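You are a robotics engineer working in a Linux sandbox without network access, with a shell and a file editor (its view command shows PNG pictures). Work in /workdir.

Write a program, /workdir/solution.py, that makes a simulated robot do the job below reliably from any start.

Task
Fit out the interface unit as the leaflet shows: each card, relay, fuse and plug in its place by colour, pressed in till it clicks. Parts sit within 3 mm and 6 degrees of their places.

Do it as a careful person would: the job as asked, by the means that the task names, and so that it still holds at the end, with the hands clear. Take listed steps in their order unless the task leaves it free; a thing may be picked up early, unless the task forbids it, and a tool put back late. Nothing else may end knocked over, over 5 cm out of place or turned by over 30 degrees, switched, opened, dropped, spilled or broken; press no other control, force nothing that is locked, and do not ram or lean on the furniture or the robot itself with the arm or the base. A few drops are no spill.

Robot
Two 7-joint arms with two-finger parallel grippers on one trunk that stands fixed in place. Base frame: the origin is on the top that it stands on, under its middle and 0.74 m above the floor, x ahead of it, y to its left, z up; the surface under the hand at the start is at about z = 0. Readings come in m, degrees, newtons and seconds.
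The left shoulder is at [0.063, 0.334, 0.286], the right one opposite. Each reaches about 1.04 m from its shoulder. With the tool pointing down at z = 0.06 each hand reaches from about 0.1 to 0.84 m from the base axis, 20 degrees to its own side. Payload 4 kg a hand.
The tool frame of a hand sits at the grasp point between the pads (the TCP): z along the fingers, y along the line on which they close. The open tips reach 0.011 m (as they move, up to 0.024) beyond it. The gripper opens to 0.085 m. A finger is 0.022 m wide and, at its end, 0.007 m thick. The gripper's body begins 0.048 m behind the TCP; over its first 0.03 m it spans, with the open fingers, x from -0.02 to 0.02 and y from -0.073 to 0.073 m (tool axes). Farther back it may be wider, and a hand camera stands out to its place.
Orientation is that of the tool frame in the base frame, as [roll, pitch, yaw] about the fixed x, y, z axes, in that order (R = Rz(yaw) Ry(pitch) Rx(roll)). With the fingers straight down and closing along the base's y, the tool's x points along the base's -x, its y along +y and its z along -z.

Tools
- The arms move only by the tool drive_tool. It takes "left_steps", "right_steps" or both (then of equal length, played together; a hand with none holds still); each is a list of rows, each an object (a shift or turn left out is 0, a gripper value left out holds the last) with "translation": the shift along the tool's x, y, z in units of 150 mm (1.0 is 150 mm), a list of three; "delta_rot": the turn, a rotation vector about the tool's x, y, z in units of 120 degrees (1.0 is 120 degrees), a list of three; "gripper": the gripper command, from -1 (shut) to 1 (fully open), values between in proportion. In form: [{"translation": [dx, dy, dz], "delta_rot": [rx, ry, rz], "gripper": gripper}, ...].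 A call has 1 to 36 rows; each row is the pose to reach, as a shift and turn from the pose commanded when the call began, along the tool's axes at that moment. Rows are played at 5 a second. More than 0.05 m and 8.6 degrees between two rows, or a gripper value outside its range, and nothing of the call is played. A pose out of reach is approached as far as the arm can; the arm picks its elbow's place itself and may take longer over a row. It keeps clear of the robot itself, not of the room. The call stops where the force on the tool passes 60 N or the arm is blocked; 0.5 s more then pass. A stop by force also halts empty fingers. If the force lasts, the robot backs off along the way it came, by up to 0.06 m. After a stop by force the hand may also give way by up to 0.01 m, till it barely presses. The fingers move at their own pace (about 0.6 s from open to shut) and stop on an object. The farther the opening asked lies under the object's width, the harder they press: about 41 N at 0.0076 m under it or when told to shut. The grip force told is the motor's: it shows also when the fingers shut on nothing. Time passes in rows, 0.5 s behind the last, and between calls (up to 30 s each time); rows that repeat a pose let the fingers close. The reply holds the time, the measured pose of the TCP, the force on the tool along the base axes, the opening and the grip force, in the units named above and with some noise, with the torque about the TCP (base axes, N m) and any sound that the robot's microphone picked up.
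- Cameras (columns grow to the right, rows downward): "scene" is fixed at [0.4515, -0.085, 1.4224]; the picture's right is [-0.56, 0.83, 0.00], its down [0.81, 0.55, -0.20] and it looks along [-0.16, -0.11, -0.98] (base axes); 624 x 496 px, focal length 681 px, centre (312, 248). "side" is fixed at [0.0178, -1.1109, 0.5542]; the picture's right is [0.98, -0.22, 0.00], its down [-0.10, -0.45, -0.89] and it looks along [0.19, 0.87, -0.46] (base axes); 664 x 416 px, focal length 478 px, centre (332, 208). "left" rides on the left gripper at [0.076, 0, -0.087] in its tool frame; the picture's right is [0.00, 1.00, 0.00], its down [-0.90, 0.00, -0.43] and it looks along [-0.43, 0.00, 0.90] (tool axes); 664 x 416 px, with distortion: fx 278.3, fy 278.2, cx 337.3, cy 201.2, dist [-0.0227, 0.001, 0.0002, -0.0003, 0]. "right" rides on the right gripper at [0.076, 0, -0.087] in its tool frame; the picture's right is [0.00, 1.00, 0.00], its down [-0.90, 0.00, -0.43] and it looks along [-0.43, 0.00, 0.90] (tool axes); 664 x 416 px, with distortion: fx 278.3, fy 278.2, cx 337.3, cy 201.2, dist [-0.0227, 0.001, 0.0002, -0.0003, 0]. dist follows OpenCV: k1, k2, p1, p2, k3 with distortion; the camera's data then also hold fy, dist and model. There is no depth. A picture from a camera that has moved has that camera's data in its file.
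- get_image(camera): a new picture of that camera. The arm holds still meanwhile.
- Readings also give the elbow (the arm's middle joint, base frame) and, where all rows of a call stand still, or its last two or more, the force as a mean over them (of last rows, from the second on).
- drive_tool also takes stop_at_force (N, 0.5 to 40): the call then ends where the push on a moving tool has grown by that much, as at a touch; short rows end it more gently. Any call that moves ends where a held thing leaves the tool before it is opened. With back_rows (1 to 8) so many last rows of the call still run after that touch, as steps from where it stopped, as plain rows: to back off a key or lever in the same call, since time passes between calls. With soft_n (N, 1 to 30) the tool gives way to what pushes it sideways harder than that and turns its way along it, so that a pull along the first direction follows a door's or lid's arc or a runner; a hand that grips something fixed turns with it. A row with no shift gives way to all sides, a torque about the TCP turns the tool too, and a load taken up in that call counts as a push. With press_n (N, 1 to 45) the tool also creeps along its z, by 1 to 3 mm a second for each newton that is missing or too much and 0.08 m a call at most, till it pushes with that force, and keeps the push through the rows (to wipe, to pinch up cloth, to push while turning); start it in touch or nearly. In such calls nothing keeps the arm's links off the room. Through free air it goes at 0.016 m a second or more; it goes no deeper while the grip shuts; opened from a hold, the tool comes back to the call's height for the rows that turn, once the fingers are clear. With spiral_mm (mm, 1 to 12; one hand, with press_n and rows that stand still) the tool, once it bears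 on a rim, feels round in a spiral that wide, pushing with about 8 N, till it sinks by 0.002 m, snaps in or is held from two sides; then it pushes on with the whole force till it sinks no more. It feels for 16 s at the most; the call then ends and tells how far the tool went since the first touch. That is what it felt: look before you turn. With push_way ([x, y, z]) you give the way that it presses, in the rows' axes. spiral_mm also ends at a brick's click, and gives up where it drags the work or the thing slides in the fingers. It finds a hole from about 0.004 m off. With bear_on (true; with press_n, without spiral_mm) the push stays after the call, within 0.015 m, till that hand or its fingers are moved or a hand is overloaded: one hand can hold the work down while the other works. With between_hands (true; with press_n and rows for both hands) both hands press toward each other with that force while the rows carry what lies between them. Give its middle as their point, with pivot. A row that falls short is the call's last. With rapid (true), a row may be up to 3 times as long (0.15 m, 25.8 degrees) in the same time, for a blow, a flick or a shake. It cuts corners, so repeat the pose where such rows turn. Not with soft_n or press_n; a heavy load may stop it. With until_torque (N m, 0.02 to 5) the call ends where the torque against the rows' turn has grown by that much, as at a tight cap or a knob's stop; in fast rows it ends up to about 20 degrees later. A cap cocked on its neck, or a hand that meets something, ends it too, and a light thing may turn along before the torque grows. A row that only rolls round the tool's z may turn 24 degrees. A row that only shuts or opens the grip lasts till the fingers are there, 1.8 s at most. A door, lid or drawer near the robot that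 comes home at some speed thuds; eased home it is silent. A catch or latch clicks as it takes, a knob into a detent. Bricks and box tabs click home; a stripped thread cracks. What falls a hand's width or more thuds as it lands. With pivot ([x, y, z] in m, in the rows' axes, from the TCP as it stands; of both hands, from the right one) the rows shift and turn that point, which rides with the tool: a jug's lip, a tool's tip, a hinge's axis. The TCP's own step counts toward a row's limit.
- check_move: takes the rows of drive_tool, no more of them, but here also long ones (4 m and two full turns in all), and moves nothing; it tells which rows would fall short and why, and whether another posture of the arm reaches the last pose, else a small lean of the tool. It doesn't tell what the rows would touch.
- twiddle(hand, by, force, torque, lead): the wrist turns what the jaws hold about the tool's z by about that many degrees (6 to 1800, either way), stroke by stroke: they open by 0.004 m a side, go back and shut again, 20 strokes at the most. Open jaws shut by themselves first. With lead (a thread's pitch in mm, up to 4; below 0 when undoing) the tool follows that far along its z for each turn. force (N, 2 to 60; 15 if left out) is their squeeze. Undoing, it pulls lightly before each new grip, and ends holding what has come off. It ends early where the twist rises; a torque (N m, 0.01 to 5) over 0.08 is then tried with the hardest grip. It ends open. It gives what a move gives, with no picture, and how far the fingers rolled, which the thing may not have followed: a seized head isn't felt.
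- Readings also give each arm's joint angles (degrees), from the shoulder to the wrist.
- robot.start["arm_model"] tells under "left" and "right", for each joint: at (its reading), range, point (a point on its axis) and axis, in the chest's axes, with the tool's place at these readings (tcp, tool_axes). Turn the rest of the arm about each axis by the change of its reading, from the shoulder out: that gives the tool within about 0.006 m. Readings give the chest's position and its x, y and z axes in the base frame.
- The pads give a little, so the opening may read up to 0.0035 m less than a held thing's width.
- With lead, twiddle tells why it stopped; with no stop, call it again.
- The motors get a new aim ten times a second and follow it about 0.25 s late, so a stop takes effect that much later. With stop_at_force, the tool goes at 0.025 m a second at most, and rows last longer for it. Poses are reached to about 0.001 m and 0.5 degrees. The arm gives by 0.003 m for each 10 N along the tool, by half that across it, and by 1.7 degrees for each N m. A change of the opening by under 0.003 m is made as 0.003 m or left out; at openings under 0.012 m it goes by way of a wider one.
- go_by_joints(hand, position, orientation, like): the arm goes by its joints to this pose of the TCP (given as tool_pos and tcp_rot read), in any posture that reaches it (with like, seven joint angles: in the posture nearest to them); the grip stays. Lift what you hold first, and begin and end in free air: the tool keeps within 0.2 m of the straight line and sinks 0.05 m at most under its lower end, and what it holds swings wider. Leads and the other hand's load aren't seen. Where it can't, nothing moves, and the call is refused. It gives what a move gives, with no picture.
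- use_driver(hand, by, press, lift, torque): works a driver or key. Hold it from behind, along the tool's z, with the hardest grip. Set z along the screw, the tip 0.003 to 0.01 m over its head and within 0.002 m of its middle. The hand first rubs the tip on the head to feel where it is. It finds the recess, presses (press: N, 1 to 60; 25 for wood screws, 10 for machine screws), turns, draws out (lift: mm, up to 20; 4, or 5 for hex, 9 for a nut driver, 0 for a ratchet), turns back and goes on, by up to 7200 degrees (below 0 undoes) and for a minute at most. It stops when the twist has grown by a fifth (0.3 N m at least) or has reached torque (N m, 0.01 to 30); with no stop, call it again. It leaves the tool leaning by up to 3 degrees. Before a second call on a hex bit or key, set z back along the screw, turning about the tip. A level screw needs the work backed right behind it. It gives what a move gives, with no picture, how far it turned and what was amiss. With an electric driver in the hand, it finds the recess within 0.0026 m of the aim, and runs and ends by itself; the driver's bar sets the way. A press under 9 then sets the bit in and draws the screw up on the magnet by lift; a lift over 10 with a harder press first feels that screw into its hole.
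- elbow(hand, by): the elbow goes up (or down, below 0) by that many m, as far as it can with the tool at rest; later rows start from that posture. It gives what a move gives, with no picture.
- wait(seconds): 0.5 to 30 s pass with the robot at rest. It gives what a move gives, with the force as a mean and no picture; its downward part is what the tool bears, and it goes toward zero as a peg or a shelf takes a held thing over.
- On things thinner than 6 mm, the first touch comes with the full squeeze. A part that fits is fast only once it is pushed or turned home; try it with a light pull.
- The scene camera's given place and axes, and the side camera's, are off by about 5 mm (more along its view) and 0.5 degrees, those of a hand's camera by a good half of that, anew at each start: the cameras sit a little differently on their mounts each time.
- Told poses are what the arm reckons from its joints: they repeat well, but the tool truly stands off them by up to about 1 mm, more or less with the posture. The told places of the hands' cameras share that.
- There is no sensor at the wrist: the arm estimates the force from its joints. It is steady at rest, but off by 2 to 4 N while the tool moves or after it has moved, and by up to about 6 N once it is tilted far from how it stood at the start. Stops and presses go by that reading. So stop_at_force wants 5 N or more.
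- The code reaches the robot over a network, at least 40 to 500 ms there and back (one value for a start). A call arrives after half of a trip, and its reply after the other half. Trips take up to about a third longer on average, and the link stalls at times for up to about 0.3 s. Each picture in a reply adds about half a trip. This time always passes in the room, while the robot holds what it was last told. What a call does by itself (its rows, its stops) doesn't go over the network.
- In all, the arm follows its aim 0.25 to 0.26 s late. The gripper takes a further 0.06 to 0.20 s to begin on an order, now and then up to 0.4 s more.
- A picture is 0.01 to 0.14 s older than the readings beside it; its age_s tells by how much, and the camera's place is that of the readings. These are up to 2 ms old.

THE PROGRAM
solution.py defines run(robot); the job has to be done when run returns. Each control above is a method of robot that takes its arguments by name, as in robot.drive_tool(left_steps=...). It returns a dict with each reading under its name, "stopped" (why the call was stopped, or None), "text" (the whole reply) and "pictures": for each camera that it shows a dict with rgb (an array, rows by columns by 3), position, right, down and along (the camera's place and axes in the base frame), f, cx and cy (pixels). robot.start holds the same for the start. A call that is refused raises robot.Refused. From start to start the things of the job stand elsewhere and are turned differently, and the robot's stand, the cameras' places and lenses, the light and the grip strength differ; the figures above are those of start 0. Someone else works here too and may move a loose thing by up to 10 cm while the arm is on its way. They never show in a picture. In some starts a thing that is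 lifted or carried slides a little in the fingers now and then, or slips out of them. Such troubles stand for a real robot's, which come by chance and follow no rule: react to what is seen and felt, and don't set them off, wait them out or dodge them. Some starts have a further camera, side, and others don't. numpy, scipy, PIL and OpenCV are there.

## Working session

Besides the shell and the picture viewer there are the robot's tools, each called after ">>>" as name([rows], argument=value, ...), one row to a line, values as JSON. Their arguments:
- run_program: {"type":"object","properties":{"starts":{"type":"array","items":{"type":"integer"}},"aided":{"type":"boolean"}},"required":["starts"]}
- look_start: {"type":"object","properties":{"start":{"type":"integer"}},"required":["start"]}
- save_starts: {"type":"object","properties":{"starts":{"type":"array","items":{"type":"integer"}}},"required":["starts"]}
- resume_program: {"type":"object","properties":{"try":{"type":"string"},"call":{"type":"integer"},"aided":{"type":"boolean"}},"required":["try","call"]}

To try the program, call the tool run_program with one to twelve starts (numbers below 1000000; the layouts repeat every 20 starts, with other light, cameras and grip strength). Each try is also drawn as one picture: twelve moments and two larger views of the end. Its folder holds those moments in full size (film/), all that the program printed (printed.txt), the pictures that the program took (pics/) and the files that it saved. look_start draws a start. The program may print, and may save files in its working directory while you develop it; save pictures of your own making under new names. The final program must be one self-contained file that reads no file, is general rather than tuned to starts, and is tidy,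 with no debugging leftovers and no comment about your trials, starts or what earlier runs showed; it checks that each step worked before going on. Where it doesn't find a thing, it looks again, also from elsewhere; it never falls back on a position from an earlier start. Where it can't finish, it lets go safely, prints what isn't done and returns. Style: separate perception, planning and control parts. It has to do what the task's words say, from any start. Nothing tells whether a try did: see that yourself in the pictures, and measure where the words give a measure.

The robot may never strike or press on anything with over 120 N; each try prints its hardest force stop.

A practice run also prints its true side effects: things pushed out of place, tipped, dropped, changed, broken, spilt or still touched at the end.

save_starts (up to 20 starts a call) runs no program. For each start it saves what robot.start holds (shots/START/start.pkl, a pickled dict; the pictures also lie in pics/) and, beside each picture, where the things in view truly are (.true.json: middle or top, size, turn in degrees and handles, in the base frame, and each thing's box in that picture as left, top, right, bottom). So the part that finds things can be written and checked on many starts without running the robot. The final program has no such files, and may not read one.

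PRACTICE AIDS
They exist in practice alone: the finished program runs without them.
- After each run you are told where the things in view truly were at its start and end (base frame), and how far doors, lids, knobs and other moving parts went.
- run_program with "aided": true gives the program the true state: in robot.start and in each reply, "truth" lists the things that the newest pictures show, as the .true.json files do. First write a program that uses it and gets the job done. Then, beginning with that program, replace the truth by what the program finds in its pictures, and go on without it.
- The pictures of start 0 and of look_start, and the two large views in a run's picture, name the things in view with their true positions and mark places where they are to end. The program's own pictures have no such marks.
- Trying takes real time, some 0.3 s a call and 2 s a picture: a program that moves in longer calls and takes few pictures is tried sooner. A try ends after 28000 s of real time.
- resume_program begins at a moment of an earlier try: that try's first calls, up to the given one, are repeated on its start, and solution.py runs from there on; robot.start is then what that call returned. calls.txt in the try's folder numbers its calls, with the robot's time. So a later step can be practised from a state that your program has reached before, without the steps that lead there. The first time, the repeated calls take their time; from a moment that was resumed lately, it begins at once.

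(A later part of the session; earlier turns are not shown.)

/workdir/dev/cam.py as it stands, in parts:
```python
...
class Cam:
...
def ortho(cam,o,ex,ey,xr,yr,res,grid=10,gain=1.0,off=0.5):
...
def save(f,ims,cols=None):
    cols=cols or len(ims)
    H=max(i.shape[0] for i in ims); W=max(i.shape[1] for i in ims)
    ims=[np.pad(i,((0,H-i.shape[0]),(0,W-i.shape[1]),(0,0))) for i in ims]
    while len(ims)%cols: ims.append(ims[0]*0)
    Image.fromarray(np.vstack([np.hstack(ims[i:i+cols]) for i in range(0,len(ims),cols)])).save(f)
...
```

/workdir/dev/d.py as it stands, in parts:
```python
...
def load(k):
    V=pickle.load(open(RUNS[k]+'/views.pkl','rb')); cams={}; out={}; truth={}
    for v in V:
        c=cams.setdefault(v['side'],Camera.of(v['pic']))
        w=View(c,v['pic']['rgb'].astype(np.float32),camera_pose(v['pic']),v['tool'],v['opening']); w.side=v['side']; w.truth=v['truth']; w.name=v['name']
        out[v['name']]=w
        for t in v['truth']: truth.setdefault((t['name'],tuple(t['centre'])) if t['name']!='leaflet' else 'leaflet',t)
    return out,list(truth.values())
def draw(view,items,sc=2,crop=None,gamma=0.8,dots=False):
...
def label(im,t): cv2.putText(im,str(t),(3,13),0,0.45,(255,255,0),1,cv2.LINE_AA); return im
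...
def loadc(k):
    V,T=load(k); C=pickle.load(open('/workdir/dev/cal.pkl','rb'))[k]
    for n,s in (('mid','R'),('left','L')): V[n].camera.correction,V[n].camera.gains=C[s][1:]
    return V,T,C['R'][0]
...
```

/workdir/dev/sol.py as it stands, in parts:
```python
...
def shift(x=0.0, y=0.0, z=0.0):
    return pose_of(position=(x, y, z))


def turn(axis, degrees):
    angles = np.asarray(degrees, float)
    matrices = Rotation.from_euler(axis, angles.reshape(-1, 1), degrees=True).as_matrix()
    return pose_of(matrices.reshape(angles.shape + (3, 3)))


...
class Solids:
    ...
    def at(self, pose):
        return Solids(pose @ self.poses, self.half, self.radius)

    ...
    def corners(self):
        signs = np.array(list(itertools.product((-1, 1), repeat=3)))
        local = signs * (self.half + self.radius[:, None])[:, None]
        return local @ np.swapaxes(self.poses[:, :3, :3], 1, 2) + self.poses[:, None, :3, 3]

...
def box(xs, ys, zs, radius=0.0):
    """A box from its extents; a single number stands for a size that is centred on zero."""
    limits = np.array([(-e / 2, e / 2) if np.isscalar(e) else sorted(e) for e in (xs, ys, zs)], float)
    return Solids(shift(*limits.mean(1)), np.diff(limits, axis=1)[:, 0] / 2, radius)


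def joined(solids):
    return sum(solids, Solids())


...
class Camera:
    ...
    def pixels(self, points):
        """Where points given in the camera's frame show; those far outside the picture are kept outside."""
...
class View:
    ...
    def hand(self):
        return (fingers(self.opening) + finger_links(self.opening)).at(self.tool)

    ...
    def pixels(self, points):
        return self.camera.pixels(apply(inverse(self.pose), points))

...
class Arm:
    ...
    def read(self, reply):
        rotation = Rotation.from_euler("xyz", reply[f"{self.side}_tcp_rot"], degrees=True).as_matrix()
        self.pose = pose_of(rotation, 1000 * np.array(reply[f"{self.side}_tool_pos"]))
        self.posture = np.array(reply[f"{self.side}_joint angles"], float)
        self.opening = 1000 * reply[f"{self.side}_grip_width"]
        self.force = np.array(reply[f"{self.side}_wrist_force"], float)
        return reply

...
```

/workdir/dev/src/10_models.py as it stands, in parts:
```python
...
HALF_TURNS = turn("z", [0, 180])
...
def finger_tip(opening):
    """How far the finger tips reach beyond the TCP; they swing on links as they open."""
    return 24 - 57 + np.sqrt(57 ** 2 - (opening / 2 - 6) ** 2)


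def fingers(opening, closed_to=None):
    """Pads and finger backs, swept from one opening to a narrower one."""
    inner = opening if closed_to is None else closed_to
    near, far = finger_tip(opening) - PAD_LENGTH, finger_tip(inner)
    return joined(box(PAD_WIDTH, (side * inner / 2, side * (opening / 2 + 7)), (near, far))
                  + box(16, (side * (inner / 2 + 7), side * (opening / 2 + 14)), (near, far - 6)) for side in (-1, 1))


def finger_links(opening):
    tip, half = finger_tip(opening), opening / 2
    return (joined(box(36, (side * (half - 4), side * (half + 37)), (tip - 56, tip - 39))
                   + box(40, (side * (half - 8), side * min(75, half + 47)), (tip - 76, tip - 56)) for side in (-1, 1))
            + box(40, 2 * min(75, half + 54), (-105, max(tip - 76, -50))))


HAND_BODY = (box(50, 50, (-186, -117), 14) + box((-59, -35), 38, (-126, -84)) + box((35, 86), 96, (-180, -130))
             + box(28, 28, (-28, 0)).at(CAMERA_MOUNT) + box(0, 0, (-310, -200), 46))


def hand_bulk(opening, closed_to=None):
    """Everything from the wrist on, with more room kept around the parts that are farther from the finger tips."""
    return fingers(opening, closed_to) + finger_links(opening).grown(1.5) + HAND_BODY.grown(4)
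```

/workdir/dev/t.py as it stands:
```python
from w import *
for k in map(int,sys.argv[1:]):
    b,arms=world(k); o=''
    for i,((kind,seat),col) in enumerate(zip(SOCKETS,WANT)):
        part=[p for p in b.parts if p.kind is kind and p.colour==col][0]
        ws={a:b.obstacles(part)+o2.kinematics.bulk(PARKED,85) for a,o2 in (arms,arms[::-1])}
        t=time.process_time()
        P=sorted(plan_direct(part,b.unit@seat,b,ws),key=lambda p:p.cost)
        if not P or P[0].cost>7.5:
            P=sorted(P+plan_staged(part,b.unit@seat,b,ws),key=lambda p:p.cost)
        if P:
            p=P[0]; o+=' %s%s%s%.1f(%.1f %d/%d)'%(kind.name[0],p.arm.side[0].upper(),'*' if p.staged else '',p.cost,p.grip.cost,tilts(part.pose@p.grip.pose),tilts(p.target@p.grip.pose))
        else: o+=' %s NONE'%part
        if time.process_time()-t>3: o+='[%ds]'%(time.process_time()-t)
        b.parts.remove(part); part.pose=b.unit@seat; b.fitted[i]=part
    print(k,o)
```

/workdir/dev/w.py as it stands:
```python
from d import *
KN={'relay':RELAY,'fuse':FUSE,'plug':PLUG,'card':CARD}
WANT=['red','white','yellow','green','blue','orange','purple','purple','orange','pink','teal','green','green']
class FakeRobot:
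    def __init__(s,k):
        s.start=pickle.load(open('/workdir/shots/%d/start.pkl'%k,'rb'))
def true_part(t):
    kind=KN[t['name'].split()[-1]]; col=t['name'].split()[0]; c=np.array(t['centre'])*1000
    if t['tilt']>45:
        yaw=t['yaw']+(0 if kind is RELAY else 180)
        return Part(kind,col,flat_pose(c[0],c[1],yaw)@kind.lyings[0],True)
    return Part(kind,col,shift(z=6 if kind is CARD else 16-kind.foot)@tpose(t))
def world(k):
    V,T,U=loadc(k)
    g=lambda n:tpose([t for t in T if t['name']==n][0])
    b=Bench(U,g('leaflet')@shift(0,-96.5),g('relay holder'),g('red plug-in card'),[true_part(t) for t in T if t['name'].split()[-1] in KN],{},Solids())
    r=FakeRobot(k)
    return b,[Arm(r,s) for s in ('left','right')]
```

View /workdir/view/a.png

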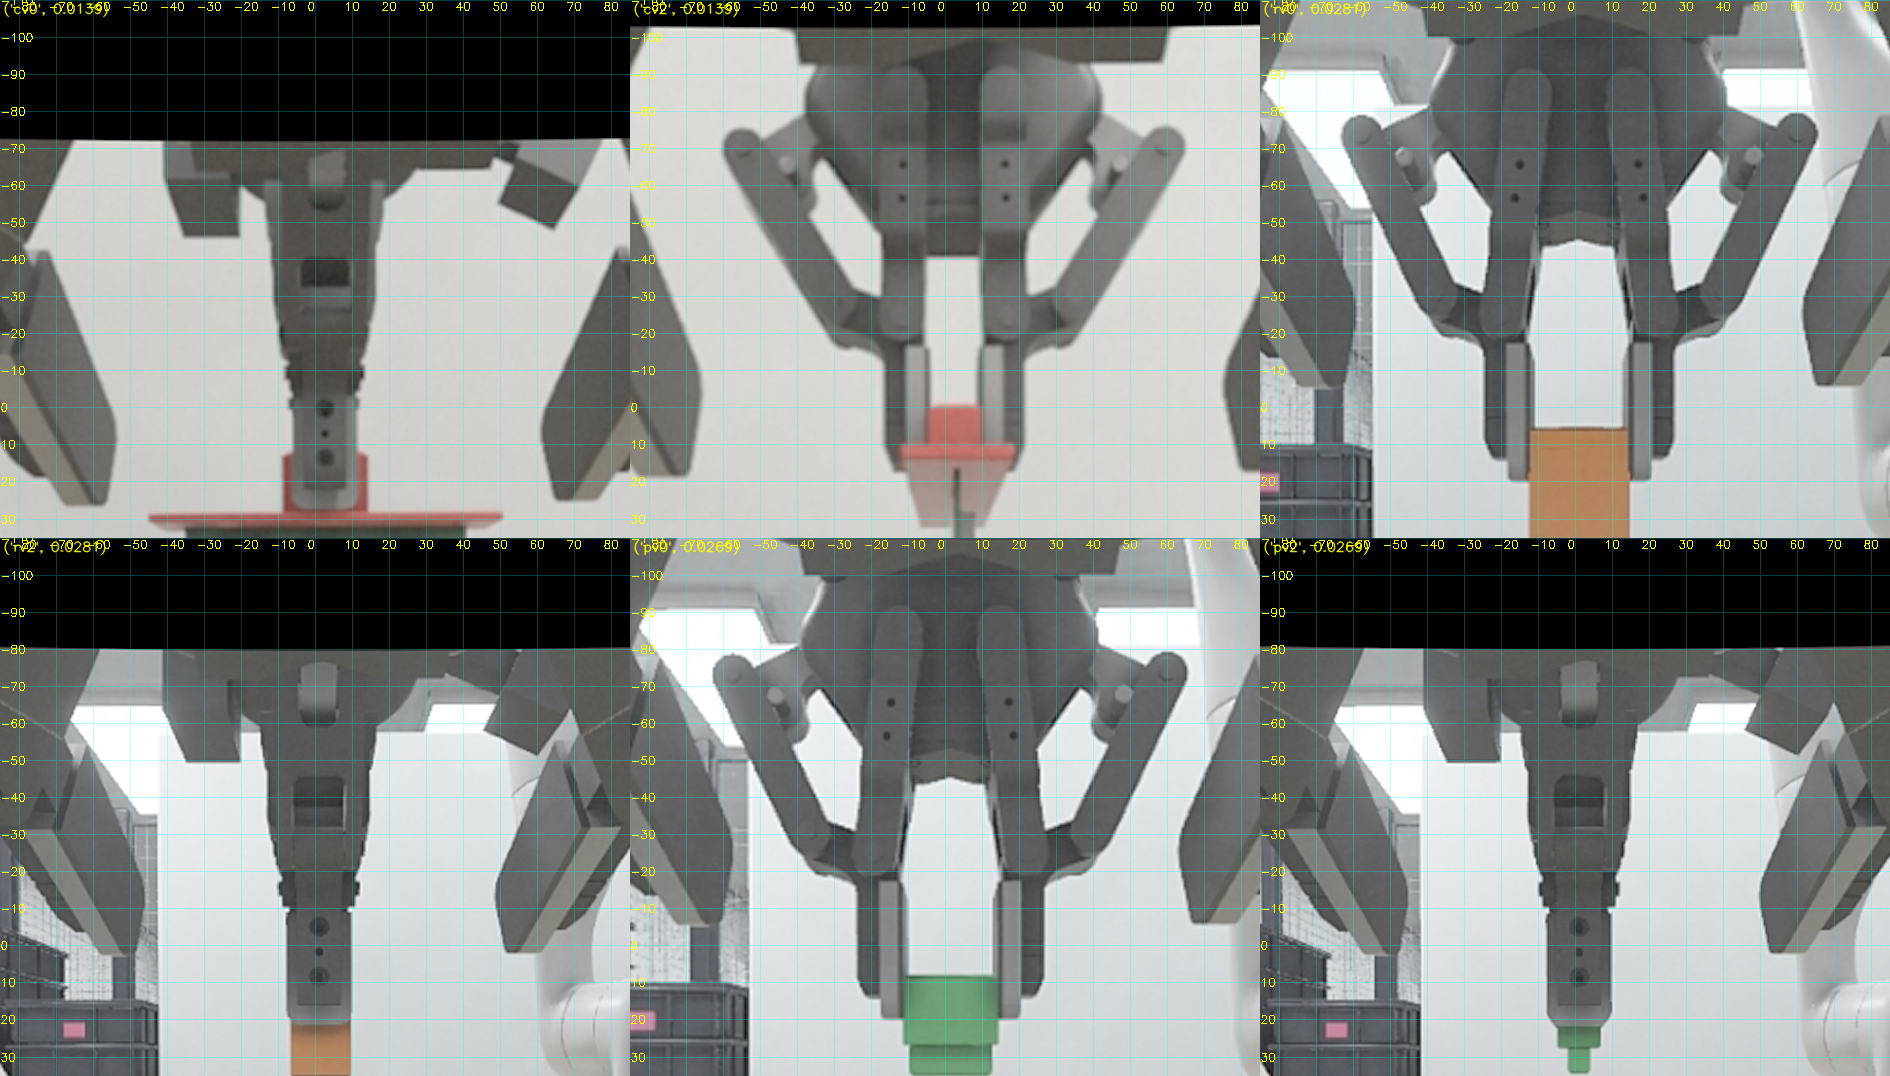

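```bash
cd /workdir && python3 - <<'EOF'
s=open('/workdir/dev/src/10_models.py').read()
a=s.index('def finger_links'); b=s.index('HAND_BODY =')
s=s[:a]+'''def finger_links(opening):
    """The palm, and the bars between the hinges of both fingers."""

    def bar(start, end, width):
        (y, z), (dy, dz) = np.add(start, end) / 2, np.subtract(end, start)
        return box(width - 6, 6, np.hypot(dy, dz) + 6, 3.5).at(shift(0, y, z) @ turn("x", np.degrees(np.arctan2(-dy, dz))))

    half, level = opening / 2, finger_tip(opening) - 47
    inner, outer, wide = (half + 6, level), (half + 22, level), 54 + half / 3
    knuckle = wide, level - np.sqrt(51.5 ** 2 - (wide - outer[0]) ** 2)
    bars = bar(inner, outer, 28) + bar(outer, knuckle, 26) + bar(inner, (13, -83), 39) + bar(knuckle, (31, -88), 22)
    return joined(bars.at(flip) for flip in HALF_TURNS) + box(40, 78, (-105, -48))


'''+s[b:]
open('/workdir/dev/src/10_models.py','w').write(s)
EOF
cat > dev/t2.py <<'EOF'
from d import *
from cam import Cam,ortho
ims=[]
for f in ('cv2','rv0'):
    d=pickle.load(open('/workdir/runs/006_start2/%s.pkl'%f,'rb'))
    p,R,w=d['other']; c=Cam(d['pic'])
    im=ortho(c,p,R[:,1],R[:,2],(-85,85),(-110,35),0.27,0,1.9)
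    for C in (fingers(w*1000)+finger_links(w*1000)).corners():
        cv2.polylines(im,[cv2.convexHull(((C[:,1:]+[85+1.5,110-3])/0.27).astype(np.int32))],True,(255,0,0),1)
    ims.append(label(im,(f,w)))
V,T,U=loadc(2); v=V['mid']
im=draw(v,[],1)
for C in v.hand.corners(): cv2.polylines(im,[cv2.convexHull(v.pixels(C).astype(np.int32))],True,(255,0,0),1)
ims.append(im)
save('/workdir/view/a.png',ims,3)
EOF
python3 dev/t2.py; (python3 dev/t.py 0 1 2 3 4 5 6 7 8 9 > /tmp/a.txt & python3 dev/t.py 10 11 12 13 14 15 16 17 18 19 > /tmp/b.txt; wait; cat /tmp/a.txt /tmp/b.txt)
```

```text
0  cL1.2(1.1 0/0) cL1.2(1.1 0/0) cR1.3(1.1 0/0) cL1.2(1.1 0/0) cL1.3(1.1 0/0) rR0.5(0.1 0/0)[4s] rR0.5(0.1 0/0)[3s] rR0.5(0.1 0/0) rR2.7(1.7 44/45) fR6.8(4.7 37/50) fR1.0(0.7 20/20) pR5.4(4.1 35/54) pR5.1(4.0 44/45)
1  cR1.5(1.1 4/4) cR1.3(1.1 0/0) cR2.0(1.5 20/20) cR1.4(1.1 4/4) cR1.8(1.4 15/15) rR3.2(1.8 35/54) rL0.2(0.1 0/0) rL0.3(0.1 0/0) rR3.2(1.7 44/45) fR*8.0(4.0 33/33) fL0.4(0.2 0/0) pL0.6(0.5 0/0) pL5.8(3.6 54/34)
2  cR1.7(1.3 15/15) cR1.3(1.1 4/4) cL1.8(1.1 4/4) cR1.5(1.3 9/10) cL2.1(1.1 4/4) rL0.6(0.1 0/0)[4s] rL0.2(0.1 0/0) rL0.3(0.1 0/0) rR7.5(4.5 35/55) fR7.3(4.6 57/30) fL*7.7(2.3 3/3) pL0.6(0.5 0/0) pL*6.9(1.7 15/15)
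3  cL1.4(1.1 0/0) cL1.4(1.1 0/0) cL1.5(1.1 0/0) cL1.5(1.1 0/0) cL1.5(1.1 0/0) rL0.4(0.1 4/4)[3s] rL3.0(1.8 35/54) rL0.2(0.1 0/0) rR*4.2(2.1 4/4) fL5.6(4.6 46/40) fR*7.6(2.3 3/3) pL5.0(4.1 40/50) pL4.9(3.8 49/40)
4  cL1.6(1.1 0/0) cL1.7(1.1 0/0) cL1.6(1.1 0/0) cL1.7(1.1 0/0) cL1.7(1.1 0/0) rR2.8(1.8 35/54) rL2.8(1.8 35/54) rL0.2(0.1 0/0) rL2.4(1.7 44/45) fL*7.8(3.4 2/2) fR0.4(0.2 0/0) pR*6.7(1.7 15/15) pL0.7(0.5 0/0)
5  cL1.4(1.1 0/0) cL1.3(1.1 0/0) cL1.4(1.1 0/0) cL1.3(1.1 0/0) cL1.4(1.1 0/0) rL3.2(1.8 35/54) rL0.3(0.1 0/0) rR3.7(1.7 44/45) rR3.1(1.7 44/45) fL2.3(1.8 15/15) fL0.4(0.2 0/0) pL0.6(0.5 0/0) pL0.6(0.5 0/0)
6  cL2.0(1.1 0/0) cR1.8(1.5 20/20) cL1.9(1.1 0/0) cL1.9(1.1 0/0) cL1.7(1.1 0/0) rR*3.7(0.3 0/0) rL0.4(0.1 4/4) rL3.1(1.8 35/54) rR3.3(1.7 39/50) fL2.3(1.8 15/15) fL0.8(0.2 0/0) pL0.9(0.5 0/0) pL0.7(0.5 0/0)
7  cR1.3(1.1 0/0) cL1.3(1.1 0/0) cR1.4(1.1 0/0) cR1.4(1.1 0/0) cR1.4(1.1 0/0) rR0.8(0.1 0/0)[4s] rR3.0(1.8 35/54) rR0.8(0.1 0/0) rR*3.7(0.3 0/0) fR*8.8(2.3 3/3) fR1.0(0.7 20/20) pR1.4(0.9 14/14) pR1.4(0.9 14/14)
8  cR1.3(1.1 0/0) cR1.4(1.1 0/0) cR1.4(1.1 0/0) cR1.4(1.1 0/0) cR1.4(1.1 0/0) rR0.5(0.1 0/0)[4s] rR0.5(0.1 0/0)[3s] rR0.5(0.1 0/0) rR2.9(1.7 40/50) fR*9.0(2.3 3/3) fR6.8(4.7 42/45) pR6.0(4.1 39/50) pR1.3(0.9 14/14)
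9  cL1.5(1.1 0/0) cL1.4(1.1 0/0) cL1.5(1.1 0/0) cL1.4(1.1 0/0) cL1.5(1.1 0/0) rL2.4(1.7 44/45) rL0.2(0.1 0/0) rR3.9(1.8 35/54) rR3.0(1.7 44/45) fR5.8(4.7 42/45) fL0.4(0.2 0/0) pR*6.9(1.7 15/15) pL0.6(0.5 0/0)
10  cL2.2(1.1 4/4) cL2.2(1.1 4/4) cL1.9(1.1 0/0) cL2.2(1.1 0/0) cL2.0(1.1 4/4) rL2.8(1.8 35/54) rL0.2(0.1 0/0)[3s] rL0.2(0.1 0/0) rR3.8(1.7 44/45) fR*8.1(4.3 38/38) fR6.9(4.6 57/29) pL*7.0(1.7 15/15) pL0.6(0.5 0/0)
11  cL1.7(1.1 0/0) cR1.8(1.5 20/20) cL1.6(1.1 0/0) cL1.8(1.1 0/0) cL1.6(1.1 0/0) rL0.4(0.1 4/4)[4s] rR3.5(1.7 44/45) rL3.0(1.7 39/50) rR2.9(1.7 44/45) fL5.6(4.6 46/40) fL6.2(4.7 37/50) pL4.9(4.0 49/40) pL0.6(0.5 0/0)
12  cR1.8(1.5 20/20) cR1.3(1.1 4/4) cL1.8(1.1 4/4) cR1.6(1.3 9/9) cL1.9(1.1 4/4) rL3.0(1.7 44/45) rR4.9(1.8 35/54) rL0.2(0.1 0/0) rR*3.8(0.4 5/5) fR6.2(4.6 46/40) fL0.3(0.2 0/0) pL0.5(0.5 0/0) pL0.6(0.5 0/0)
13  cL1.6(1.1 0/0) cL1.7(1.1 0/0) cL1.6(1.1 0/0) cL1.7(1.1 0/0) cL1.6(1.1 0/0) rL0.4(0.1 4/4)[4s] rL0.2(0.1 0/0) rL0.2(0.1 0/0) rL2.6(1.7 44/45) fL*7.3(2.3 2/2) fR0.4(0.2 0/0) pL5.5(4.0 44/45) pL0.7(0.5 0/0)
14  cL1.5(1.1 0/0) cL1.6(1.1 0/0) cL1.5(1.1 0/0) cL1.6(1.1 0/0) cL1.5(1.1 0/0) rR*3.5(0.3 0/0) rL0.2(0.1 0/0)[3s] rR*4.0(1.1 0/0) rL0.3(0.1 0/0) fR5.9(4.7 42/45) fL0.4(0.2 0/0) pL*7.1(2.4 15/15) pL6.5(4.1 40/50)
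15  cR1.6(1.3 9/9) cR1.3(1.1 0/0) cL1.6(1.1 0/0) cR1.4(1.1 4/4) cL1.6(1.1 0/0) rR0.5(0.1 0/0)[4s] rL0.2(0.1 0/0)[3s] rL0.3(0.1 0/0)[3s] rR4.3(2.3 35/54) fL*7.5(2.3 2/2) fL0.4(0.2 0/0) pL*6.6(1.2 0/0) pL0.7(0.5 0/0)
16  cR1.2(1.1 0/0) cR1.2(1.1 0/0) cR1.3(1.1 0/0) cR1.3(1.1 0/0) cR1.3(1.1 0/0) rR3.1(1.7 44/45) rR3.1(1.8 35/55) rR0.6(0.1 0/0) rR4.0(1.8 35/55) fR7.3(4.7 37/50) fR7.2(4.7 42/45) pR1.4(0.9 14/15) pR1.3(0.9 14/15)
17  cR1.5(1.3 9/9) cR1.3(1.1 0/0) cL2.0(1.1 4/4) cR1.4(1.1 4/4) cR1.9(1.4 15/15) rL0.4(0.1 0/0)[4s] rL0.2(0.1 0/0)[3s] rL0.2(0.1 0/0) rR3.3(1.8 35/54) fR*7.6(3.2 13/13) teal fuse NONE pL*6.7(1.4 5/5) pL0.6(0.5 0/0)
18  cR2.0(1.6 24/24) cR1.6(1.3 9/9) cL1.8(1.1 4/4) cR1.8(1.5 20/20) cL2.1(1.1 4/4) rR5.1(3.7 40/50) rR*3.5(0.3 0/0) rL0.2(0.1 0/0) rL6.5(3.7 39/50) fL5.4(4.6 46/40) fL0.4(0.2 0/0) pL5.8(4.0 54/34) pL0.6(0.5 0/0)
19  cL1.7(1.1 0/0) cL1.8(1.1 0/0) cL1.7(1.1 0/0) cL1.8(1.1 0/0) cL1.7(1.1 0/0) rR*4.8(3.0 4/4) rL0.2(0.1 0/0)[3s] rR*3.9(1.2 0/0) rL2.5(1.7 44/45) fL*7.5(2.3 2/2) fR6.3(4.7 37/50) pR5.2(4.0 44/45) pL*6.2(1.2 0/0)
```

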